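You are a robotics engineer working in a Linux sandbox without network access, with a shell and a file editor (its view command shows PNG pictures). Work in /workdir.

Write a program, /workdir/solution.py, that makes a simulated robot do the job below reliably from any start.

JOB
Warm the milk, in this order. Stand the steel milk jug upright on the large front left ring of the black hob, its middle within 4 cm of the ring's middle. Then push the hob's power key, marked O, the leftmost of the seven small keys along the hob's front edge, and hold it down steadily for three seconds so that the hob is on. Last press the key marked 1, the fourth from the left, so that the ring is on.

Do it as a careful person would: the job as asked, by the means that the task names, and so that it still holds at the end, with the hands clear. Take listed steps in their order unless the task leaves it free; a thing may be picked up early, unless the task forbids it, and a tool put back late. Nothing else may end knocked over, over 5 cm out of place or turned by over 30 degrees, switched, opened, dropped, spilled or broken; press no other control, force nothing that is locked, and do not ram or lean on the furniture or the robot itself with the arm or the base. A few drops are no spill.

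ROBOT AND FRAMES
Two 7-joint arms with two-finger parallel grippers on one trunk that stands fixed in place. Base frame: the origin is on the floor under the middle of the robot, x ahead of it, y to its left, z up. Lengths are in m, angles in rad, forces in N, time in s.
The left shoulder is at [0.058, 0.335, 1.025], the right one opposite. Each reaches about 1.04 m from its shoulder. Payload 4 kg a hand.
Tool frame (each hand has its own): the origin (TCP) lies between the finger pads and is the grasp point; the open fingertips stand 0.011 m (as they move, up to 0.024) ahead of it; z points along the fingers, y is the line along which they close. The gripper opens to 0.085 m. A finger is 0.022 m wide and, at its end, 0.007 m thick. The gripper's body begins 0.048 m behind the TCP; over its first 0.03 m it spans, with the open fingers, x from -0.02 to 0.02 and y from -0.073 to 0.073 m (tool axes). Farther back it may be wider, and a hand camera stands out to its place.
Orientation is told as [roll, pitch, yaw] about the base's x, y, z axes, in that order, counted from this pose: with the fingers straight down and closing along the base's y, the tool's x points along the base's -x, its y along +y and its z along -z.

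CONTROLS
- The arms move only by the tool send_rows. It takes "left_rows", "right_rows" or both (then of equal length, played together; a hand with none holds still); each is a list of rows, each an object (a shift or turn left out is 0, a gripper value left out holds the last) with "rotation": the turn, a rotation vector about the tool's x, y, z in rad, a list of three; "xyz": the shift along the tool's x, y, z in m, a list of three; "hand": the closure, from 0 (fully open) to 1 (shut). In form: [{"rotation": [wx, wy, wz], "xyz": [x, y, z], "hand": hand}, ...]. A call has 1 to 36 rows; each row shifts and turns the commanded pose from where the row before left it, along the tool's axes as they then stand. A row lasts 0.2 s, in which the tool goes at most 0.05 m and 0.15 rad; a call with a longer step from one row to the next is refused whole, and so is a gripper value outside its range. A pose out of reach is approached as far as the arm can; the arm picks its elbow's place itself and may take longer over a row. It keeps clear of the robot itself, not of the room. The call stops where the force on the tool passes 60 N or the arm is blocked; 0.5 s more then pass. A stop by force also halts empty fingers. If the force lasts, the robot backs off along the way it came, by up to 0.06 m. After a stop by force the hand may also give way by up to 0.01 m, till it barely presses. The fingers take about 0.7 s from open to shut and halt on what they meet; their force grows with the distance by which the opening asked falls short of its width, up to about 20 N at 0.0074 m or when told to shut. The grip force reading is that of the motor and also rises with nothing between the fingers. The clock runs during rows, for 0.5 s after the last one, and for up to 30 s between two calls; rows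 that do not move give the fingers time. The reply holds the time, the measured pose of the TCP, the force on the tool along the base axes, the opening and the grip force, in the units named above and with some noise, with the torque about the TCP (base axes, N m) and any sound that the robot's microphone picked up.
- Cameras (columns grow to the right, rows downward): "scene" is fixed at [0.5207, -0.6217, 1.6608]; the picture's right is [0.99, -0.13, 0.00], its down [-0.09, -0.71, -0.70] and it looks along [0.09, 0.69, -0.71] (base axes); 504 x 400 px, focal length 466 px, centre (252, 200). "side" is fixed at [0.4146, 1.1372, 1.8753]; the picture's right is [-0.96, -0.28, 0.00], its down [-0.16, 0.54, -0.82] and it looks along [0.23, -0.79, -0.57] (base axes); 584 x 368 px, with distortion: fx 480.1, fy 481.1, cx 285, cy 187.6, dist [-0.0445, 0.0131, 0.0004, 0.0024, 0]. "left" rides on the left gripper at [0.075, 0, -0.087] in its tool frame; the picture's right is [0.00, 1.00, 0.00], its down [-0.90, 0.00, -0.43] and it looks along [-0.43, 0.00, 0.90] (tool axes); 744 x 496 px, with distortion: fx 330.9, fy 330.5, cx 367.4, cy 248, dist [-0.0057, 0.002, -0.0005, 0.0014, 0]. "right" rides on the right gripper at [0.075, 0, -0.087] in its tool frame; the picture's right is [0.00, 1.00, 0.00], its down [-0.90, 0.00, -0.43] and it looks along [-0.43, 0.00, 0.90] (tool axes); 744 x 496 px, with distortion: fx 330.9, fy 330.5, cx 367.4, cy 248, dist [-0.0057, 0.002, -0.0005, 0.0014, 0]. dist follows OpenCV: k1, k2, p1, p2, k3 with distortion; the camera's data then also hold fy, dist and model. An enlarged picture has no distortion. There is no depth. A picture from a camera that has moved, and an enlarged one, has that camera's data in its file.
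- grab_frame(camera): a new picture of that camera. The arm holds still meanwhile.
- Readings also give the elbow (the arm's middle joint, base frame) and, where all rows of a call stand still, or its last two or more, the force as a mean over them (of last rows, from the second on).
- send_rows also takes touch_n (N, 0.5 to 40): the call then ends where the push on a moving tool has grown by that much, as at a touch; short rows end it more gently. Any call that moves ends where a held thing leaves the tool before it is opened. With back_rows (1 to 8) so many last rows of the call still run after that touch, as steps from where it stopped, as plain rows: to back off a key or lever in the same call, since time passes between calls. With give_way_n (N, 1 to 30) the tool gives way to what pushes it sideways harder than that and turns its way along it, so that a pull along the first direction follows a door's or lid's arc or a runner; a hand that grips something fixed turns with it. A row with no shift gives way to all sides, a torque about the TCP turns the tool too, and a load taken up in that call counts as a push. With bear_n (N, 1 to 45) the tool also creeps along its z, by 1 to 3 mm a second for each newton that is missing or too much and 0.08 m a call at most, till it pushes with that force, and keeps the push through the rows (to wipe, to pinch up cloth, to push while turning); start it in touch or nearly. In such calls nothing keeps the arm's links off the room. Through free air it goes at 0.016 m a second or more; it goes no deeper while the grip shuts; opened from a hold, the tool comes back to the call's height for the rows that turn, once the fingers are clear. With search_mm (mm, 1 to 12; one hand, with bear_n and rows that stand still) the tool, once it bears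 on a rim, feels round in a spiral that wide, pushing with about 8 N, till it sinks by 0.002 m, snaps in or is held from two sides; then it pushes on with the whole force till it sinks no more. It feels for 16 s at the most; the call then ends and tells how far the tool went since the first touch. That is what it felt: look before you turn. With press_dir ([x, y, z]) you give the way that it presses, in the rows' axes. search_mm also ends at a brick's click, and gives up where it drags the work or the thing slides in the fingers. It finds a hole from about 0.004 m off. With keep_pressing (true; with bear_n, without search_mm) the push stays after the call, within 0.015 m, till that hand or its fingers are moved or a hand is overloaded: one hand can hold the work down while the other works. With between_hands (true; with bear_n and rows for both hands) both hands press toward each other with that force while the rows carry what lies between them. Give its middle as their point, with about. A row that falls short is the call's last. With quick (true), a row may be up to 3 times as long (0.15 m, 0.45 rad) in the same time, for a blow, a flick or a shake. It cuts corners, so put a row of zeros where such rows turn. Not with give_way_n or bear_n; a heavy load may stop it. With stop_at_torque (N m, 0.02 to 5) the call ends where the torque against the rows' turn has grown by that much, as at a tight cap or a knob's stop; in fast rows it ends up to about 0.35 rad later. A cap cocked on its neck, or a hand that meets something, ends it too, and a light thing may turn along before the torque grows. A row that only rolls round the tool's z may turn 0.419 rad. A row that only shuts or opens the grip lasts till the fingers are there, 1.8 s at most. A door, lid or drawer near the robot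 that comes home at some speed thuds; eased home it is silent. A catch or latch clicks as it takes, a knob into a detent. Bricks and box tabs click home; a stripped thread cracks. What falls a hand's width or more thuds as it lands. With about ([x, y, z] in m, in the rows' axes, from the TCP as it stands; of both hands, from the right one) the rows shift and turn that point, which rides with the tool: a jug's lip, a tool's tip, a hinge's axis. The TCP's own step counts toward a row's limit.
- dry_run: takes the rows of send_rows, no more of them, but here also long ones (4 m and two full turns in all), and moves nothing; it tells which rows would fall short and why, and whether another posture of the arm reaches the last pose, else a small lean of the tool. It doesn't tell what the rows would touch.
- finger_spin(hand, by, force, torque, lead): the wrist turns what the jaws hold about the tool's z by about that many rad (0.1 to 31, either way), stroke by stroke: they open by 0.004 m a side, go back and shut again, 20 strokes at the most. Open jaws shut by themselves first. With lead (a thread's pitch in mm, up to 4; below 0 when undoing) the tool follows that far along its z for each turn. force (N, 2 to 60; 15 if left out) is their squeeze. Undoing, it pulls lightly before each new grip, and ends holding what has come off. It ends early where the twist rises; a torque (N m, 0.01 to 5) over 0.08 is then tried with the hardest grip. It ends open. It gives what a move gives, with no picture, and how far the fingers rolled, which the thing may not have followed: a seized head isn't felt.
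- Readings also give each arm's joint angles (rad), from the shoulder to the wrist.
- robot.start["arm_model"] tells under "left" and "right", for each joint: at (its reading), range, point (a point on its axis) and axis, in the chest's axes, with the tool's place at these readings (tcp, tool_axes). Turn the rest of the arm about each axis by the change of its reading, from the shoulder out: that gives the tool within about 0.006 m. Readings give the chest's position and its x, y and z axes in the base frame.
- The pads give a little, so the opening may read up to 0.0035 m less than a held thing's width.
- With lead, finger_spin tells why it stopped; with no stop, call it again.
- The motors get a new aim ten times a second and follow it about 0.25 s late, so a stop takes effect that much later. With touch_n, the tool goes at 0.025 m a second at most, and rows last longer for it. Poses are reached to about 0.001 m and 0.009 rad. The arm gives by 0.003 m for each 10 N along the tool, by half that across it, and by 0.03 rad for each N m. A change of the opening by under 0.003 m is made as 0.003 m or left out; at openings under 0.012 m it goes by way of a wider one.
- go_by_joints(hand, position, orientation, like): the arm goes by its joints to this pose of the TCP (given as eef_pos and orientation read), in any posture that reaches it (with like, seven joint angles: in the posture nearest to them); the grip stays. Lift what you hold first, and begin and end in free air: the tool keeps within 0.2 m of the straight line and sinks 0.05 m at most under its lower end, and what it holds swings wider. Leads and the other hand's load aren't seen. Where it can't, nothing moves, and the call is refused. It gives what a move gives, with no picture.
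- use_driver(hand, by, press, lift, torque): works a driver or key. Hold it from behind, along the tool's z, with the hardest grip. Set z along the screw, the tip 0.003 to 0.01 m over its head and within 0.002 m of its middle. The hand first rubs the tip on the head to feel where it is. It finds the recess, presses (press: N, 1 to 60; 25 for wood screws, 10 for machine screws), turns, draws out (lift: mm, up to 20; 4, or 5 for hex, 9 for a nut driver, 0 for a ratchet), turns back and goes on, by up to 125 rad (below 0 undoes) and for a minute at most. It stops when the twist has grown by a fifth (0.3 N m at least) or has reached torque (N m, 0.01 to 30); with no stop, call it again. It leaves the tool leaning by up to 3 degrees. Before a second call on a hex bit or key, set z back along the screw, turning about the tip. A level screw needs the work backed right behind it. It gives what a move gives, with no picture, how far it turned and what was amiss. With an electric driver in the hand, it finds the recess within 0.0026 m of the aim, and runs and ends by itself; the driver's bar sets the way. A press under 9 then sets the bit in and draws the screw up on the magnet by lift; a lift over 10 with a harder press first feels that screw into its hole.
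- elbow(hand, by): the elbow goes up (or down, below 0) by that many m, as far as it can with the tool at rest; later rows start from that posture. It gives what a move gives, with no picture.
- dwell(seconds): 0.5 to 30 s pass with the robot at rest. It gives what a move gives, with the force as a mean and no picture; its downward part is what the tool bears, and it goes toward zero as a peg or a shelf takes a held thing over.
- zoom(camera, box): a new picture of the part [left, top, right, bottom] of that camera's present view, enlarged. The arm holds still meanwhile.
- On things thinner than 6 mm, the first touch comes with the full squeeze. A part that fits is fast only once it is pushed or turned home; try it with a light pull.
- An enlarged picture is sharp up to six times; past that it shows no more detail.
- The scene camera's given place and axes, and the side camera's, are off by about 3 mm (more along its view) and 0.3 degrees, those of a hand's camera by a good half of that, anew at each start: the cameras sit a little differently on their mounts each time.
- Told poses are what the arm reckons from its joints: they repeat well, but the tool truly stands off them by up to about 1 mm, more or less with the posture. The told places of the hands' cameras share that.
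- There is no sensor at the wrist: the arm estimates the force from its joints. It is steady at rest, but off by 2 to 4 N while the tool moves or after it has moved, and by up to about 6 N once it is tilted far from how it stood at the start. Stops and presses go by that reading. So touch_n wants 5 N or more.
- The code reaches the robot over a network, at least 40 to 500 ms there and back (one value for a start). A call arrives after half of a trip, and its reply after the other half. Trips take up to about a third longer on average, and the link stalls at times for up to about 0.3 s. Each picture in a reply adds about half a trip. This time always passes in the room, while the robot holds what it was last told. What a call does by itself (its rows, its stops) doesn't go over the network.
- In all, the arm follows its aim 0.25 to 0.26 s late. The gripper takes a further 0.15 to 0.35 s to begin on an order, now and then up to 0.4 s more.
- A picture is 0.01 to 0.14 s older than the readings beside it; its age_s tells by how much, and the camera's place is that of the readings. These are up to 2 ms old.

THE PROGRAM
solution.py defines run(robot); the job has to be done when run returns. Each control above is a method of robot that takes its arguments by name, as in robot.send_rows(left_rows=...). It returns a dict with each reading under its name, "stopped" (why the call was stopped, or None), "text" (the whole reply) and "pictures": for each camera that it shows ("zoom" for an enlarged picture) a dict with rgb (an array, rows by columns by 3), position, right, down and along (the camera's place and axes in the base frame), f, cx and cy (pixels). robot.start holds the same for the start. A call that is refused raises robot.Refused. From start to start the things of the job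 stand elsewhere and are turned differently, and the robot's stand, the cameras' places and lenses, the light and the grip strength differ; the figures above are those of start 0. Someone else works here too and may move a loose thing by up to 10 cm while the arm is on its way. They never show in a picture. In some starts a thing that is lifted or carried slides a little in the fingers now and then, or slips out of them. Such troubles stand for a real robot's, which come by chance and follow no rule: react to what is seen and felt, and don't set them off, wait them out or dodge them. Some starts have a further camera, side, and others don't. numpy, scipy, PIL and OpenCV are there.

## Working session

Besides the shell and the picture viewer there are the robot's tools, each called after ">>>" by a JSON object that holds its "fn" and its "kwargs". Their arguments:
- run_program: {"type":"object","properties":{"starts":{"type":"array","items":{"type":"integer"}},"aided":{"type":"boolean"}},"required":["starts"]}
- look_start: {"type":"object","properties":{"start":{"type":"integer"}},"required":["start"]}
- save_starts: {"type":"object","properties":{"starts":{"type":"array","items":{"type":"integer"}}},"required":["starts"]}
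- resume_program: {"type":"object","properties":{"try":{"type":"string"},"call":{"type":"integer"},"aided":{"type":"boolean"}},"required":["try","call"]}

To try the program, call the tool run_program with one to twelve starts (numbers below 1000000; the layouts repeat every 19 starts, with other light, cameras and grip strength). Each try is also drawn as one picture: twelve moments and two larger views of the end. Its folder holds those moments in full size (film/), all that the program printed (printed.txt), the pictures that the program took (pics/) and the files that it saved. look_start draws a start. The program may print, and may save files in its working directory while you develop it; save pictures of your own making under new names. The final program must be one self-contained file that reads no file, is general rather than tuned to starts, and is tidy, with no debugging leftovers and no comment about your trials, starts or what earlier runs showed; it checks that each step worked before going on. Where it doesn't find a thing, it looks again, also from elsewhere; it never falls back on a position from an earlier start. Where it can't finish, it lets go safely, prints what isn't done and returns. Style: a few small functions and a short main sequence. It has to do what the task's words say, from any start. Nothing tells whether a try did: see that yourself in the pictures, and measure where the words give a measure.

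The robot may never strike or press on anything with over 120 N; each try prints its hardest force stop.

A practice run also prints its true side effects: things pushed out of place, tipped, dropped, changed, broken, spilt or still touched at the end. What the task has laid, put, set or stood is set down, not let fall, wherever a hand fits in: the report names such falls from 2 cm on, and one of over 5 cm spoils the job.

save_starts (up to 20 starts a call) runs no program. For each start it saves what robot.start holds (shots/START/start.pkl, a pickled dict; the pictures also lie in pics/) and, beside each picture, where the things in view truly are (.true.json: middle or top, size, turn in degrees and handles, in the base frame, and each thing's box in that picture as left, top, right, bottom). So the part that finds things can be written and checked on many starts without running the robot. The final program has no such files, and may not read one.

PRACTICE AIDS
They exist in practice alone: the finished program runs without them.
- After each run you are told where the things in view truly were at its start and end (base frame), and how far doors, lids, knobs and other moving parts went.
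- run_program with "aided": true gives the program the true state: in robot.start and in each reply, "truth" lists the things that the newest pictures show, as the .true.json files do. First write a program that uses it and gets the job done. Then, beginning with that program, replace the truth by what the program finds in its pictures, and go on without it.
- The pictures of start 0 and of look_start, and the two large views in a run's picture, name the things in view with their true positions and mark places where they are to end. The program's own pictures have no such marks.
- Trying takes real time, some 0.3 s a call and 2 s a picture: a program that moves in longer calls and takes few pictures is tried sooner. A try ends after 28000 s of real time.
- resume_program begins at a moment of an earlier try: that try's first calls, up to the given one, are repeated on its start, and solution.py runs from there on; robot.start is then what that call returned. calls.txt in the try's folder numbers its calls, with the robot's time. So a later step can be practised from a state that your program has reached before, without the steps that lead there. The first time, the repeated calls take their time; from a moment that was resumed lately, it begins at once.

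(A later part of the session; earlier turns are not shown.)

>>> {"fn": "run_program", "kwargs": {"starts": [66,68,58,43,44,45,46,48]}}

```text
start 66: the program ran to its end; ended at 100 s after 57 calls; force stops 0; side effects: none; picture: runs/012_start66/film.png
truly, at the start (base frame, m): milk jug middle [0.885, -0.366, 0.924], turned -23.0 degrees; hob front left ring top [0.616, -0.642, 0.886], turned -135.0 degrees; hob power key middle [0.49, -0.541, 0.886], slid to -0.0 (shut 0.0, open 0.002); hob one zone key middle [0.391, -0.64, 0.886], slid to -0.0 (shut 0.0, open 0.002); hob minus key middle [0.462, -0.569, 0.886], slid to -0.0 (shut 0.0, open 0.002); hob plus key middle [0.433, -0.598, 0.886], slid to -0.0 (shut 0.0, open 0.002); hob two zone key middle [0.363, -0.668, 0.886], slid to -0.0 (shut 0.0, open 0.002); hob three zone key middle [0.334, -0.697, 0.886], slid to -0.0 (shut 0.0, open 0.002); oven mode dial middle [0.442, -0.437, 0.776], turned to -0.0 degrees (shut 0.0, open 270.0); hob four zone key middle [0.306, -0.725, 0.886], slid to -0.0 (shut 0.0, open 0.002); dishwasher tablet middle [0.668, -0.393, 0.891], turned 138.0 degrees
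truly, at the end (base frame, m): milk jug middle [0.625, -0.638, 0.93], turned -59.0 degrees; hob front left ring top [0.616, -0.642, 0.886], turned -135.0 degrees; hob power key middle [0.49, -0.541, 0.886], slid to -0.0 (shut 0.0, open 0.002); hob one zone key middle [0.391, -0.64, 0.886], slid to -0.0 (shut 0.0, open 0.002); dishwasher tablet middle [0.668, -0.393, 0.891], turned 138.0 degrees; dishwasher tablet middle [0.7, -0.361, 0.891], turned 134.0 degrees; tablet dish middle [0.7, -0.361, 0.887], turned 135.0 degrees; hob minus key middle [0.462, -0.569, 0.886], slid to -0.0 (shut 0.0, open 0.002); dishwasher tablet middle [0.733, -0.328, 0.891], turned 130.0 degrees; hob plus key middle [0.433, -0.598, 0.886], slid to -0.0 (shut 0.0, open 0.002); oven mode dial middle [0.442, -0.437, 0.776], turned to -0.0 degrees (shut 0.0, open 270.0); hob two zone key middle [0.363, -0.668, 0.886], slid to -0.0 (shut 0.0, open 0.002)
truly, parts that move: hob power key slides from 0 (shut) to 2 (open) mm: -0 at the start, -0 to 1.4 on the way, -0 at the end; hob one zone key slides from 0 (shut) to 2 (open) mm: -0 at the start, -0 to 1.4 on the way, -0 at the end; hob minus key slides from 0 (shut) to 2 (open) mm: -0 at the start, -0 to -0 on the way, -0 at the end; hob plus key slides from 0 (shut) to 2 (open) mm: -0 at the start, -0 to -0 on the way, -0 at the end; hob two zone key slides from 0 (shut) to 2 (open) mm: -0 at the start, -0 to -0 on the way, -0 at the end; hob three zone key slides from 0 (shut) to 2 (open) mm: -0 at the start, -0 to -0 on the way, -0 at the end; oven mode dial turns from 0 (shut) to 270 (open) degrees: -0 at the start, -0 to -0 on the way, -0 at the end; hob four zone key slides from 0 (shut) to 2 (open) mm: -0 at the start, -0 to -0 on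 the way, -0 at the end

start 68: the program ran to its end; ended at 128 s after 59 calls; force stops 0; side effects: none; picture: runs/012_start68/film.png
truly, at the start (base frame, m): milk jug middle [0.848, -0.3, 0.924], turned 140.0 degrees; hob front left ring top [0.616, -0.642, 0.886], turned -135.0 degrees; hob power key middle [0.49, -0.541, 0.886], slid to -0.0 (shut 0.0, open 0.002); hob one zone key middle [0.391, -0.64, 0.886], slid to -0.0 (shut 0.0, open 0.002); hob minus key middle [0.462, -0.569, 0.886], slid to -0.0 (shut 0.0, open 0.002); hob plus key middle [0.433, -0.598, 0.886], slid to -0.0 (shut 0.0, open 0.002)
truly, at the end (base frame, m): milk jug middle [0.605, -0.642, 0.93], turned 80.0 degrees; hob front left ring top [0.616, -0.642, 0.886], turned -135.0 degrees; hob power key middle [0.49, -0.541, 0.886], slid to -0.0 (shut 0.0, open 0.002); hob one zone key middle [0.391, -0.64, 0.886], slid to 0.0003 (shut 0.0, open 0.002); dishwasher tablet middle [0.668, -0.393, 0.891], turned 138.0 degrees; dishwasher tablet middle [0.7, -0.361, 0.891], turned 134.0 degrees; tablet dish middle [0.7, -0.361, 0.887], turned 135.0 degrees; hob minus key middle [0.462, -0.569, 0.886], slid to -0.0 (shut 0.0, open 0.002); dishwasher tablet middle [0.733, -0.328, 0.891], turned 130.0 degrees; hob plus key middle [0.433, -0.598, 0.886], slid to -0.0 (shut 0.0, open 0.002); oven mode dial middle [0.442, -0.437, 0.776], turned to -0.0 degrees (shut 0.0, open 270.0); hob two zone key middle [0.363, -0.668, 0.886], slid to -0.0 (shut 0.0, open 0.002)
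truly, parts that move: hob power key slides from 0 (shut) to 2 (open) mm: -0 at the start, -0 to 1.3 on the way, -0 at the end; hob one zone key slides from 0 (shut) to 2 (open) mm: -0 at the start, -0 to 1.5 on the way, 0.3 at the end; hob minus key slides from 0 (shut) to 2 (open) mm: -0 at the start, -0 to -0 on the way, -0 at the end; hob plus key slides from 0 (shut) to 2 (open) mm: -0 at the start, -0 to -0 on the way, -0 at the end; oven mode dial turns from 0 (shut) to 270 (open) degrees: -0 at the start, -0 to -0 on the way, -0 at the end; dishwasher start button slides from 0 (shut) to 2 (open) mm: -0 at the start, -0 to -0 on the way, -0 at the end; hob two zone key slides from 0 (shut) to 2 (open) mm: -0 at the start, -0 to -0 on the way, -0 at the end; oven temperature dial turns from 0 (shut) to 260 (open) degrees: -0 at the start, -0 to -0 on the way, -0 at the end

start 58: the program ran to its end; ended at 105 s after 56 calls; force stops 0; side effects: none; picture: runs/012_start58/film.png
truly, at the start (base frame, m): milk jug middle [0.825, 0.14, 0.924], turned -165.0 degrees; hob front left ring top [0.84, -0.118, 0.886], turned -90.0 degrees; hob power key middle [0.679, -0.136, 0.886], slid to -0.0 (shut 0.0, open 0.002); hob one zone key middle [0.679, -0.276, 0.886], slid to -0.0 (shut 0.0, open 0.002); hob plus key middle [0.679, -0.216, 0.886], slid to -0.0 (shut 0.0, open 0.002); hob two zone key middle [0.679, -0.316, 0.886], slid to -0.0 (shut 0.0, open 0.002); hob minus key middle [0.679, -0.176, 0.886], slid to -0.0 (shut 0.0, open 0.002); hob three zone key middle [0.679, -0.356, 0.886], slid to -0.0 (shut 0.0, open 0.002); hob four zone key middle [0.679, -0.396, 0.886], slid to -0.0 (shut 0.0, open 0.002); dishwasher tablet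 middle [0.7, 0.094, 0.891], turned -177.0 degrees; dishwasher tablet middle [0.7, 0.14, 0.891], turned 179.0 degrees; tablet dish middle [0.7, 0.14, 0.887], turned -180.0 degrees; dishwasher tablet middle [0.7, 0.186, 0.891], turned 175.0 degrees
truly, at the end (base frame, m): milk jug middle [0.84, -0.135, 0.93], turned -176.0 degrees; hob front left ring top [0.84, -0.118, 0.886], turned -90.0 degrees; hob power key middle [0.679, -0.136, 0.886], slid to -0.0 (shut 0.0, open 0.002); hob one zone key middle [0.679, -0.276, 0.886], slid to -0.0 (shut 0.0, open 0.002); hob four zone key middle [0.679, -0.396, 0.886], slid to -0.0 (shut 0.0, open 0.002); hob three zone key middle [0.679, -0.356, 0.886], slid to -0.0 (shut 0.0, open 0.002); hob two zone key middle [0.679, -0.316, 0.886], slid to -0.0 (shut 0.0, open 0.002); hob plus key middle [0.679, -0.216, 0.886], slid to -0.0 (shut 0.0, open 0.002); dishwasher tablet middle [0.7, 0.186, 0.891], turned 175.0 degrees; hob minus key middle [0.679, -0.176, 0.886], slid to -0.0 (shut 0.0, open 0.002); espresso machine steam wand middle [0.895, 0.55, 1.186], slid to 0.075 (shut 0.0, open 0.075); oven temperature dial middle [0.572, -0.436, 0.776], turned to -0.0 degrees (shut 0.0, open 260.0); dishwasher tablet middle [0.7, 0.14, 0.891], turned 179.0 degrees; tablet dish middle [0.7, 0.14, 0.887], turned -180.0 degrees; espresso machine steam knob middle [0.899, 0.62, 1.095], turned to 0.0 degrees (shut 0.0, open 90.0); dishwasher tablet middle [0.7, 0.094, 0.891], turned -177.0 degrees
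truly, parts that move: hob power key slides from 0 (shut) to 2 (open) mm: -0 at the start, -0 to 1.4 on the way, -0 at the end; hob one zone key slides from 0 (shut) to 2 (open) mm: -0 at the start, -0 to 1.3 on the way, -0 at the end; hob plus key slides from 0 (shut) to 2 (open) mm: -0 at the start, -0 to -0 on the way, -0 at the end; hob two zone key slides from 0 (shut) to 2 (open) mm: -0 at the start, -0 to -0 on the way, -0 at the end; hob minus key slides from 0 (shut) to 2 (open) mm: -0 at the start, -0 to -0 on the way, -0 at the end; hob three zone key slides from 0 (shut) to 2 (open) mm: -0 at the start, -0 to -0 on the way, -0 at the end; hob four zone key slides from 0 (shut) to 2 (open) mm: -0 at the start, -0 to -0 on the way, -0 at the end; espresso machine steam wand slides from 0 (shut) to 75 (open) mm: 75 at the start, 75 to 75 on the way, 75 at the end

start 43: the program ran to its end; ended at 104 s after 59 calls; force stops 0; side effects: none; picture: runs/012_start43/film.png
truly, at the start (base frame, m): milk jug middle [0.796, 0.321, 0.924], turned 97.0 degrees; hob front left ring top [0.84, -0.069, 0.886], turned -90.0 degrees; hob power key middle [0.679, -0.086, 0.886], slid to -0.0 (shut 0.0, open 0.002); hob one zone key middle [0.679, -0.226, 0.886], slid to -0.0 (shut 0.0, open 0.002)
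truly, at the end (base frame, m): milk jug middle [0.827, -0.07, 0.93], turned 74.0 degrees; hob front left ring top [0.84, -0.069, 0.886], turned -90.0 degrees; hob power key middle [0.679, -0.086, 0.886], slid to -0.0 (shut 0.0, open 0.002); hob one zone key middle [0.679, -0.226, 0.886], slid to -0.0 (shut 0.0, open 0.002); hob four zone key middle [0.679, -0.346, 0.886], slid to -0.0 (shut 0.0, open 0.002); hob three zone key middle [0.679, -0.306, 0.886], slid to -0.0 (shut 0.0, open 0.002); hob two zone key middle [0.679, -0.266, 0.886], slid to -0.0 (shut 0.0, open 0.002); dishwasher tablet middle [0.7, 0.236, 0.891], turned 175.0 degrees; dishwasher tablet middle [0.7, 0.19, 0.891], turned 179.0 degrees; hob plus key middle [0.679, -0.166, 0.886], slid to -0.0 (shut 0.0, open 0.002); tablet dish middle [0.7, 0.19, 0.887], turned 180.0 degrees; oven temperature dial middle [0.571, -0.386, 0.776], turned to -0.0 degrees (shut 0.0, open 260.0); dishwasher tablet middle [0.7, 0.144, 0.891], turned -177.0 degrees; hob minus key middle [0.679, -0.126, 0.886], slid to -0.0 (shut 0.0, open 0.002); dishwasher program dial middle [0.598, 0.397, 0.761], turned to 0.0 degrees (shut 0.0, open 240.0); espresso machine steam wand middle [0.895, 0.6, 1.186], slid to 0.075 (shut 0.0, open 0.075)
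truly, parts that move: hob power key slides from 0 (shut) to 2 (open) mm: -0 at the start, -0 to 1.4 on the way, -0 at the end; hob one zone key slides from 0 (shut) to 2 (open) mm: -0 at the start, -0 to 1.4 on the way, -0 at the end; dishwasher program dial turns from 0 (shut) to 240 (open) degrees: 0 at the start, 0 to 0 on the way, 0 at the end; espresso machine steam wand slides from 0 (shut) to 75 (open) mm: 75 at the start, 75 to 75 on the way, 75 at the end; dishwasher power button slides from 0 (shut) to 2 (open) mm: -0 at the start, -0 to -0 on the way, -0 at the end; hob four zone key slides from 0 (shut) to 2 (open) mm: -0 at the start, -0 to -0 on the way, -0 at the end; hob three zone key slides from 0 (shut) to 2 (open) mm: -0 at the start, -0 to -0 on the way, -0 at the end; hob two zone key slides from 0 (shut) to 2 (open) mm: -0 at the start, -0 to -0 on the way, -0 at the end

start 44: the program ran to its end; ended at 111 s after 60 calls; force stops 0; side effects: none; picture: runs/012_start44/film.png
truly, at the start (base frame, m): milk jug middle [0.85, 0.376, 0.924], turned 13.0 degrees; hob front left ring top [0.84, -0.068, 0.886], turned -90.0 degrees; hob power key middle [0.679, -0.086, 0.886], slid to -0.0 (shut 0.0, open 0.002); hob one zone key middle [0.679, -0.226, 0.886], slid to -0.0 (shut 0.0, open 0.002); hob two zone key middle [0.679, -0.266, 0.886], slid to -0.0 (shut 0.0, open 0.002); hob plus key middle [0.679, -0.166, 0.886], slid to -0.0 (shut 0.0, open 0.002); hob three zone key middle [0.679, -0.306, 0.886], slid to -0.0 (shut 0.0, open 0.002); hob minus key middle [0.679, -0.126, 0.886], slid to -0.0 (shut 0.0, open 0.002); hob four zone key middle [0.679, -0.346, 0.886], slid to -0.0 (shut 0.0, open 0.002);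 oven temperature dial middle [0.572, -0.386, 0.776], turned to -0.0 degrees (shut 0.0, open 260.0); oven mode dial middle [0.572, -0.046, 0.776], turned to -0.0 degrees (shut 0.0, open 270.0)
truly, at the end (base frame, m): milk jug middle [0.853, -0.061, 0.93], turned -53.0 degrees; hob front left ring top [0.84, -0.068, 0.886], turned -90.0 degrees; hob power key middle [0.679, -0.086, 0.886], slid to -0.0 (shut 0.0, open 0.002); hob one zone key middle [0.679, -0.226, 0.886], slid to -0.0 (shut 0.0, open 0.002); hob four zone key middle [0.679, -0.346, 0.886], slid to -0.0 (shut 0.0, open 0.002); hob three zone key middle [0.679, -0.306, 0.886], slid to -0.0 (shut 0.0, open 0.002); hob two zone key middle [0.679, -0.266, 0.886], slid to -0.0 (shut 0.0, open 0.002); dishwasher tablet middle [0.7, 0.236, 0.891], turned 175.0 degrees; dishwasher tablet middle [0.7, 0.19, 0.891], turned 179.0 degrees; tablet dish middle [0.7, 0.19, 0.887], turned -180.0 degrees; hob plus key middle [0.679, -0.166, 0.886], slid to -0.0 (shut 0.0, open 0.002); oven temperature dial middle [0.572, -0.386, 0.776], turned to -0.0 degrees (shut 0.0, open 260.0); dishwasher tablet middle [0.7, 0.144, 0.891], turned -177.0 degrees; hob minus key middle [0.679, -0.126, 0.886], slid to -0.0 (shut 0.0, open 0.002); espresso machine steam wand middle [0.895, 0.6, 1.186], slid to 0.075 (shut 0.0, open 0.075)
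truly, parts that move: hob power key slides from 0 (shut) to 2 (open) mm: -0 at the start, -0 to 1.4 on the way, -0 at the end; hob one zone key slides from 0 (shut) to 2 (open) mm: -0 at the start, -0 to 1.5 on the way, -0 at the end; hob two zone key slides from 0 (shut) to 2 (open) mm: -0 at the start, -0 to -0 on the way, -0 at the end; hob plus key slides from 0 (shut) to 2 (open) mm: -0 at the start, -0 to -0 on the way, -0 at the end; hob three zone key slides from 0 (shut) to 2 (open) mm: -0 at the start, -0 to -0 on the way, -0 at the end; hob minus key slides from 0 (shut) to 2 (open) mm: -0 at the start, -0 to -0 on the way, -0 at the end; hob four zone key slides from 0 (shut) to 2 (open) mm: -0 at the start, -0 to -0 on the way, -0 at the end; oven temperature dial turns from 0 (shut) to 260 (open) degrees: -0 at the start, -0 to -0 on the way, -0 at the end

start 45: the program ran to its end; ended at 107 s after 60 calls; force stops 0; side effects: none; picture: runs/012_start45/film.png
truly, at the start (base frame, m): milk jug middle [0.712, 0.334, 0.924], turned 68.0 degrees; hob front left ring top [0.84, -0.069, 0.886], turned -90.0 degrees; hob power key middle [0.679, -0.086, 0.886], slid to -0.0 (shut 0.0, open 0.002); hob one zone key middle [0.679, -0.226, 0.886], slid to -0.0 (shut 0.0, open 0.002)
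truly, at the end (base frame, m): milk jug middle [0.828, -0.062, 0.93], turned 42.0 degrees; hob front left ring top [0.84, -0.069, 0.886], turned -90.0 degrees; hob power key middle [0.679, -0.086, 0.886], slid to -0.0 (shut 0.0, open 0.002); hob one zone key middle [0.679, -0.226, 0.886], slid to -0.0 (shut 0.0, open 0.002); hob four zone key middle [0.679, -0.346, 0.886], slid to -0.0 (shut 0.0, open 0.002); hob three zone key middle [0.679, -0.306, 0.886], slid to -0.0 (shut 0.0, open 0.002); hob two zone key middle [0.679, -0.266, 0.886], slid to -0.0 (shut 0.0, open 0.002); dishwasher tablet middle [0.7, 0.236, 0.891], turned 175.0 degrees; dishwasher tablet middle [0.7, 0.19, 0.891], turned 179.0 degrees; tablet dish middle [0.7, 0.19, 0.887], turned 180.0 degrees; hob plus key middle [0.679, -0.166, 0.886], slid to -0.0 (shut 0.0, open 0.002); oven temperature dial middle [0.571, -0.386, 0.776], turned to -0.0 degrees (shut 0.0, open 260.0); dishwasher tablet middle [0.7, 0.144, 0.891], turned -177.0 degrees; hob minus key middle [0.679, -0.126, 0.886], slid to -0.0 (shut 0.0, open 0.002); espresso machine steam wand middle [0.895, 0.6, 1.186], slid to 0.075 (shut 0.0, open 0.075)
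truly, parts that move: hob power key slides from 0 (shut) to 2 (open) mm: -0 at the start, -0 to 1.4 on the way, -0 at the end; hob one zone key slides from 0 (shut) to 2 (open) mm: -0 at the start, -0 to 1.5 on the way, -0 at the end; dishwasher program dial turns from 0 (shut) to 240 (open) degrees: 0 at the start, 0 to 0 on the way, 0 at the end; espresso machine steam wand slides from 0 (shut) to 75 (open) mm: 75 at the start, 75 to 75 on the way, 75 at the end; dishwasher power button slides from 0 (shut) to 2 (open) mm: -0 at the start, -0 to -0 on the way, -0 at the end; hob four zone key slides from 0 (shut) to 2 (open) mm: -0 at the start, -0 to -0 on the way, -0 at the end; hob three zone key slides from 0 (shut) to 2 (open) mm: -0 at the start, -0 to -0 on the way, -0 at the end; hob two zone key slides from 0 (shut) to 2 (open) mm: -0 at the start, -0 to -0 on the way, -0 at the end

start 46: the program ran to its end; ended at 113 s after 57 calls; force stops 0; side effects: none; picture: runs/012_start46/film.png
truly, at the start (base frame, m): milk jug middle [0.818, 0.217, 0.924], turned -121.0 degrees; hob front left ring top [0.84, -0.069, 0.886], turned -90.0 degrees; hob power key middle [0.679, -0.086, 0.886], slid to -0.0 (shut 0.0, open 0.002); hob one zone key middle [0.679, -0.226, 0.886], slid to -0.0 (shut 0.0, open 0.002); dishwasher tablet middle [0.7, 0.144, 0.891], turned -177.0 degrees; dishwasher tablet middle [0.7, 0.19, 0.891], turned 179.0 degrees; tablet dish middle [0.7, 0.19, 0.887], turned 180.0 degrees; dishwasher tablet middle [0.7, 0.236, 0.891], turned 175.0 degrees; hob plus key middle [0.679, -0.166, 0.886], slid to -0.0 (shut 0.0, open 0.002); hob minus key middle [0.679, -0.126, 0.886], slid to -0.0 (shut 0.0, open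 0.002); hob two zone key middle [0.679, -0.266, 0.886], slid to -0.0 (shut 0.0, open 0.002); hob three zone key middle [0.679, -0.306, 0.886], slid to -0.0 (shut 0.0, open 0.002); hob four zone key middle [0.679, -0.346, 0.886], slid to -0.0 (shut 0.0, open 0.002); dishwasher start button middle [0.607, 0.147, 0.755], slid to -0.0 (shut 0.0, open 0.002); oven mode dial middle [0.572, -0.046, 0.776], turned to -0.0 degrees (shut 0.0, open 270.0); oven temperature dial middle [0.571, -0.386, 0.776], turned to -0.0 degrees (shut 0.0, open 260.0)
truly, at the end (base frame, m): milk jug middle [0.847, -0.08, 0.93], turned -139.0 degrees; hob front left ring top [0.84, -0.069, 0.886], turned -90.0 degrees; hob power key middle [0.679, -0.086, 0.886], slid to -0.0 (shut 0.0, open 0.002); hob one zone key middle [0.679, -0.226, 0.886], slid to -0.0 (shut 0.0, open 0.002); hob four zone key middle [0.679, -0.346, 0.886], slid to -0.0 (shut 0.0, open 0.002); hob three zone key middle [0.679, -0.306, 0.886], slid to -0.0 (shut 0.0, open 0.002); hob two zone key middle [0.679, -0.266, 0.886], slid to -0.0 (shut 0.0, open 0.002); dishwasher tablet middle [0.7, 0.236, 0.891], turned 175.0 degrees; dishwasher tablet middle [0.7, 0.19, 0.891], turned 179.0 degrees; tablet dish middle [0.7, 0.19, 0.887], turned 180.0 degrees; hob plus key middle [0.679, -0.166, 0.886], slid to -0.0 (shut 0.0, open 0.002); oven temperature dial middle [0.571, -0.386, 0.776], turned to -0.0 degrees (shut 0.0, open 260.0); dishwasher tablet middle [0.7, 0.144, 0.891], turned -177.0 degrees; hob minus key middle [0.679, -0.126, 0.886], slid to -0.0 (shut 0.0, open 0.002); espresso machine steam wand middle [0.895, 0.6, 1.186], slid to 0.075 (shut 0.0, open 0.075)
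truly, parts that move: hob power key slides from 0 (shut) to 2 (open) mm: -0 at the start, -0 to 1.4 on the way, -0 at the end; hob one zone key slides from 0 (shut) to 2 (open) mm: -0 at the start, -0 to 1.3 on the way, -0 at the end; hob plus key slides from 0 (shut) to 2 (open) mm: -0 at the start, -0 to -0 on the way, -0 at the end; hob minus key slides from 0 (shut) to 2 (open) mm: -0 at the start, -0 to -0 on the way, -0 at the end; hob two zone key slides from 0 (shut) to 2 (open) mm: -0 at the start, -0 to -0 on the way, -0 at the end; hob three zone key slides from 0 (shut) to 2 (open) mm: -0 at the start, -0 to -0 on the way, -0 at the end; hob four zone key slides from 0 (shut) to 2 (open) mm: -0 at the start, -0 to -0 on the way, -0 at the end; dishwasher start button slides from 0 (shut) to 2 (open) mm: -0 at the start, -0 to -0 on the way, -0 at the end

start 48: the program ran to its end; ended at 133 s after 60 calls; force stops 0; side effects: none; picture: runs/012_start48/film.png
truly, at the start (base frame, m): milk jug middle [0.721, 0.394, 0.924], turned -24.0 degrees; hob front left ring top [0.84, -0.068, 0.886], turned -90.0 degrees; hob power key middle [0.679, -0.086, 0.886], slid to -0.0 (shut 0.0, open 0.002); hob one zone key middle [0.679, -0.226, 0.886], slid to -0.0 (shut 0.0, open 0.002); hob two zone key middle [0.679, -0.266, 0.886], slid to -0.0 (shut 0.0, open 0.002); hob three zone key middle [0.679, -0.306, 0.886], slid to -0.0 (shut 0.0, open 0.002); hob plus key middle [0.679, -0.166, 0.886], slid to -0.0 (shut 0.0, open 0.002); hob four zone key middle [0.679, -0.346, 0.886], slid to -0.0 (shut 0.0, open 0.002); hob minus key middle [0.679, -0.126, 0.886], slid to -0.0 (shut 0.0, open 0.002); oven temperature dial middle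 [0.572, -0.386, 0.776], turned to -0.0 degrees (shut 0.0, open 260.0)
truly, at the end (base frame, m): milk jug middle [0.85, -0.057, 0.93], turned -59.0 degrees; hob front left ring top [0.84, -0.068, 0.886], turned -90.0 degrees; hob power key middle [0.679, -0.086, 0.886], slid to -0.0 (shut 0.0, open 0.002); hob one zone key middle [0.679, -0.226, 0.886], slid to -0.0 (shut 0.0, open 0.002); hob four zone key middle [0.679, -0.346, 0.886], slid to -0.0 (shut 0.0, open 0.002); hob three zone key middle [0.679, -0.306, 0.886], slid to -0.0 (shut 0.0, open 0.002); hob two zone key middle [0.679, -0.266, 0.886], slid to -0.0 (shut 0.0, open 0.002); dishwasher tablet middle [0.7, 0.236, 0.891], turned 175.0 degrees; dishwasher tablet middle [0.7, 0.19, 0.891], turned 179.0 degrees; tablet dish middle [0.7, 0.19, 0.887], turned -180.0 degrees; hob plus key middle [0.679, -0.166, 0.886], slid to -0.0 (shut 0.0, open 0.002); oven temperature dial middle [0.572, -0.386, 0.776], turned to -0.0 degrees (shut 0.0, open 260.0); dishwasher tablet middle [0.7, 0.144, 0.891], turned -177.0 degrees; hob minus key middle [0.679, -0.126, 0.886], slid to -0.0 (shut 0.0, open 0.002); espresso machine steam wand middle [0.895, 0.6, 1.186], slid to 0.075 (shut 0.0, open 0.075)
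truly, parts that move: hob power key slides from 0 (shut) to 2 (open) mm: -0 at the start, -0 to 1.4 on the way, -0 at the end; hob one zone key slides from 0 (shut) to 2 (open) mm: -0 at the start, -0 to 1.4 on the way, -0 at the end; hob two zone key slides from 0 (shut) to 2 (open) mm: -0 at the start, -0 to -0 on the way, -0 at the end; hob three zone key slides from 0 (shut) to 2 (open) mm: -0 at the start, -0 to -0 on the way, -0 at the end; hob plus key slides from 0 (shut) to 2 (open) mm: -0 at the start, -0 to -0 on the way, -0 at the end; hob four zone key slides from 0 (shut) to 2 (open) mm: -0 at the start, -0 to -0 on the way, -0 at the end; hob minus key slides from 0 (shut) to 2 (open) mm: -0 at the start, -0 to -0 on the way, -0 at the end; oven temperature dial turns from 0 (shut) to 260 (open) degrees: -0 at the start, -0 to -0 on the way, -0 at the end
```

```bash
cd /workdir; python dev/brief.py '012_*'; tail -22 runs/012_start68/log.txt | cut -c1-170
```

```text
== 012_start43 
  fing 0.87; fing 0.92; hob 2.44; hob 0.88; 
  jug 4 [0.8096, 0.3231, 0.8804] 2.12; 
  jug 2 [0.8056, 0.3191, 0.8804] 1.51; rim 1.67(1,2,0); handle 186 0.77; grasp left [0.0, 40.0] 0.064 room 0.0103; corner [-0.0347, 0.3935] [-0.02, 0.253]; rim 0.9(2,1,-2); rim 0.88(-0,0,4); rim 0.95(0,1,1); take_jug True 0.0731; carry [0.0, 0.0] 0.072 touch; 
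  jug 2 [0.8404, -0.073, 0.8864] 1.5; rim 1.75(-2,-2,0); handle 162 1.13; press None; press None; redness 96.1539; ring_is_on True; 
  jug 2 [0.8404, -0.077, 0.8864] 1.3; rim 1.77(2,0,0); handle 164 1.22;
  max|j| [0.4, 1.1, 0.4, 1.9, 0.5, 0.8, 0.9]
== 012_start44 
  fing 0.91; fing 0.89; hob 2.52; hob 0.89; 
  jug 4 [0.8554, 0.3638, 0.8794] 2.08; 
  jug 2 [0.8514, 0.3598, 0.8794] 1.36; rim 1.69(-1,2,0); handle 102 1.58; grasp left [36.0, 55.0] 0.06 room 0.0087; corner [0.0112, 0.4295] [-0.0, 0.3681]; rim 0.93(3,2,-3); rim 0.96(-1,-2,2); rim 0.96(-2,-1,2); take_jug True 0.0753; carry [0.0, 0.0] 0.0748 touch; 
  jug 2 [0.84, -0.0682, 0.8854] 1.31; rim 1.71(1,-2,0); handle 38 1.11; press None; press None; redness 102.3591; ring_is_on True; 
  jug 2 [0.84, -0.0722, 0.8854] 1.55; rim 1.67(2,2,0); handle 252 0.43;
  max|j| [0.8, 1.0, 0.8, 1.9, 0.7, 0.8, 1.3]
== 012_start45 
  fing 0.9; fing 0.92; hob 2.37; hob 0.89; 
  jug 4 [0.7295, 0.3292, 0.8784] 1.88; 
  jug 2 [0.7255, 0.3293, 0.8784] 1.56; rim 1.82(-1,2,0); handle 158 1.09; grasp left [0.0, 40.0] 0.064 room 0.01; corner [-0.1128, 0.4019] [-0.03, 0.4019]; rim 0.92(-0,-1,4); rim 0.92(0,-0,-0); rim 0.97(0,0,0); take_jug True 0.072; carry [0.0, 0.0] 0.072 touch; 
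  jug 2 [0.8366, -0.071, 0.8844] 1.4; rim 1.76(1,1,0); handle 130 1.23; press None; press None; redness 115.7721; ring_is_on True; 
  jug 2 [0.8366, -0.075, 0.8844] 1.58; rim 1.78(0,0,0); handle 130 1.39;
  max|j| [0.4, 1.0, 0.4, 2.0, 0.5, 0.8, 0.9]
== 012_start46 
  fing 0.89; fing 0.92; hob 2.78; hob 0.9; 
  jug 4 [0.8059, 0.2277, 0.8784] 2.26; 
  jug 2 [0.8059, 0.2277, 0.8784] 1.57; rim 1.6(1,-0,0); handle -9 0.28; grasp left [0.0, 55.0] 0.064 room 0.011; corner [-0.0307, 0.2957] [-0.02, 0.2746]; rim 0.86(-1,-1,1); rim 0.93(-0,-1,-1); rim 0.92(-3,0,2); take_jug True 0.0727; carry [0.0, 0.0] 0.0727 touch; 
  jug 2 [0.8412, -0.0684, 0.8844] 1.49; rim 1.6(-0,1,0); handle -27 0.11; press None; press None; redness 107.672; ring_is_on True; 
  jug 2 [0.8332, -0.0684, 0.8844] 1.54; rim 1.68(3,1,0); handle 312 0.86;
  max|j| [0.5, 0.9, 0.5, 1.9, 0.6, 0.8, 0.9]
== 012_start48 
  fing 0.83; fing 0.91; hob 2.73; hob 0.9; 
  jug 4 [0.7143, 0.3819, 0.879] 2.04; 
  jug 2 [0.7143, 0.3819, 0.879] 1.63; rim 1.76(2,-1,0); handle 64 0.87; grasp left [0.0, 55.0] 0.06 room 0.0087; corner [-0.1225, 0.4472] [-0.03, 0.3833]; rim 0.9(2,0,-3); rim 0.91(-0,-0,1); rim 0.96(-1,-1,2); take_jug True 0.0744; carry [0.0, 0.0] 0.0732 touch; 
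  jug 2 [0.84, -0.0656, 0.885] 1.52; rim 1.71(-1,1,0); handle 30 0.8; press None; press None; redness 107.712; ring_is_on True; 
  jug 2 [0.836, -0.0616, 0.885] 1.53; rim 1.7(1,-1,0); handle 252 0.53;
  max|j| [0.6, 0.9, 0.5, 2.2, 0.6, 0.8, 0.9]
== 012_start58 
  fing 0.88; fing 0.91; hob 2.59; hob 0.91; 
  jug 4 [0.8202, 0.1524, 0.8774] 2.21; 
  jug 2 [0.8202, 0.1564, 0.8774] 1.51; rim 1.61(-0,-2,0); handle 288 1.46; grasp left [-4.0, 55.0] 0.064 room 0.0101; corner [-0.0165, 0.2742] [0.0, 0.0]; rim 0.88(3,-0,-2); rim 0.93(-2,1,2); rim 0.94(-2,0,2); take_jug True 0.0727; carry [0.0, 0.0] 0.0725 touch; 
  jug 2 [0.8406, -0.1196, 0.8834] 1.54; rim 1.65(-1,-0,0); handle 276 0.9; press None; press None; redness 106.7814; ring_is_on True; 
  jug 2 [0.8366, -0.1196, 0.8834] 1.47; rim 1.65(0,-1,0); handle 278 1.24;
  max|j| [0.5, 1.0, 0.4, 1.9, 0.6, 0.7, 0.8]
== 012_start66 
  fing 0.84; fing 0.78; hob 1.81; hob 0.86; 
  jug 4 [0.8813, -0.382, 0.8772] 2.05; 
  jug 2 [0.8756, -0.382, 0.8772] 1.52; rim 1.67(3,1,0); handle 66 1.42; grasp right [8.0, 55.0] 0.06 room 0.0087; corner [0.0014, 0.3744] [0.0, 0.0]; rim 0.93(1,0,-1); rim 0.95(0,-0,1); rim 0.96(-3,-0,3); take_jug True 0.0745; carry [0.0, 0.0] 0.0741 touch; 
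  jug 2 [0.6096, -0.6476, 0.8832] 1.52; rim 1.78(1,-1,0); handle 32 0.91; press None; press None; redness 112.8973; ring_is_on True; 
  jug 2 [0.6096, -0.6476, 0.8832] 1.65; rim 1.75(2,-1,0); handle 32 1.04;
  max|j| [1.0, 0.9, 0.4, 2.2, 0.8, 0.6, 1.1]
== 012_start68 
  fing 0.85; fing 0.77; hob 1.74; hob 0.86; 
  jug 4 [0.8576, -0.2886, 0.8786] 1.95; 
  jug 2 [0.8576, -0.2886, 0.8786] 1.51; rim 1.8(-2,0,0); handle 232 1.06; grasp right [28.0, 40.0] 0.064 room 0.0103; corner [-0.0814, 0.4189] [-0.02, 0.359]; rim 0.94(0,-1,4); rim 0.95(0,0,0); rim 0.95(0,0,-1); take_jug True 0.0715; carry [0.0, 0.0] 0.0715 touch; 
  jug 2 [0.62, -0.645, 0.8846] 1.57; rim 1.86(0,-0,0); handle 168 1.09; press None; press None; redness 120.4314; ring_is_on True; 
  jug 2 [0.62, -0.645, 0.8846] 1.54; rim 1.84(-0,-0,0); handle 170 1.06;
  max|j| [0.8, 0.9, 0.5, 2.2, 0.6, 0.7, 1.0]
spot_handle 168 1.09 [0.0s]
      right t 94.2 1 [0.4746, -0.5633, 1.1316] F [0.7, 0.6, 0.8] w 0.0 [-0.403, -0.108, 0.106, 1.979, 0.017, 0.482, -0.003] 
      right t 96.9 9 [0.4902, -0.5391, 0.9411] F [-0.4, 1.4, 0.7] w 0.0 [-0.258, 0.274, 0.075, 2.053, 0.487, 0.412, -0.867] 
      right t 98.8 4 [0.4904, -0.5392, 0.9164] F [0.3, 2.2, 0.5] w 0.0 [-0.218, 0.323, 0.127, 2.091, 0.541, 0.328, -0.932] 
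      right t 100.5 4 [0.4905, -0.5394, 0.9115] F [-3.4, 4.1, 14.1] w 0.0 [-0.197, 0.333, 0.154, 2.105, 0.56, 0.297, -0.958]  heard: click
      right t 106.1 3 [0.4901, -0.5396, 0.9436] F [0.0, 1.1, -0.5] w 0.0 [-0.274, 0.274, 0.061, 2.035, 0.457, 0.438, -0.834] 
press None [0.0s]
      right t 108.5 7 [0.3906, -0.6382, 0.9407] F [1.0, 0.8, 0.3] w 0.0 [-0.827, 0.208, -0.106, 2.15, 0.171, 0.3, -0.206] 
      right t 110.3 4 [0.3914, -0.6388, 0.9168] F [-0.6, 0.4, 0.3] w 0.0 [-0.789, 0.26, -0.063, 2.187, 0.204, 0.213, -0.241] 
      right t 112.0 4 [0.3915, -0.6391, 0.9117] F [-5.2, 3.7, 14.6] w 0.0 [-0.77, 0.271, -0.042, 2.201, 0.215, 0.182, -0.255]  heard: click
      right t 113.6 3 [0.3905, -0.6379, 0.9433] F [-0.4, 0.9, -0.3] w 0.0 [-0.827, 0.202, -0.106, 2.145, 0.162, 0.312, -0.201] 
press None [0.0s]
      right t 116.0 7 [0.4901, -0.5404, 0.9711] F [-0.2, 1.8, -0.2] w 0.0 [-0.309, 0.229, 0.016, 1.991, 0.428, 0.524, -0.794] 
redness 120.4314
ring_is_on True [0.1s]
      right t 118.8 1 [0.4896, -0.5408, 0.9709] F [-0.2, 1.7, -0.2] w 0.0849 [-0.311, 0.227, 0.014, 1.991, 0.426, 0.522, -0.791] 
      right t 121.4 8 [0.479, -0.5537, 1.1192] F [-0.6, 2.0, 0.6] w 0.0849 [-0.429, -0.099, 0.068, 2.016, -0.016, 0.433, 0.028] 
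      right t 123.6 2 [0.4753, -0.5631, 1.1193] F [-0.1, 2.3, 1.0] w 0.0849 [-0.436, -0.094, 0.082, 2.009, -0.019, 0.443, 0.03] 
spot_jug 2 [0.62, -0.645, 0.8846] 1.54 [0.2s]
fit 1 [0.6195, -0.6452, 0.8846, 0.0] 1.84 shift [-0.0005, -0.0002, 0.0, 0.0] [0.0s]
spot_handle 170 1.06 [0.0s]
      right t 127.4 9 [0.5308, -0.3884, 1.1644] F [-0.3, 0.2, 0.9] w 0.0849 [-0.244, -0.124, -0.099, 1.88, -0.042, 0.602, 0.047] 
```

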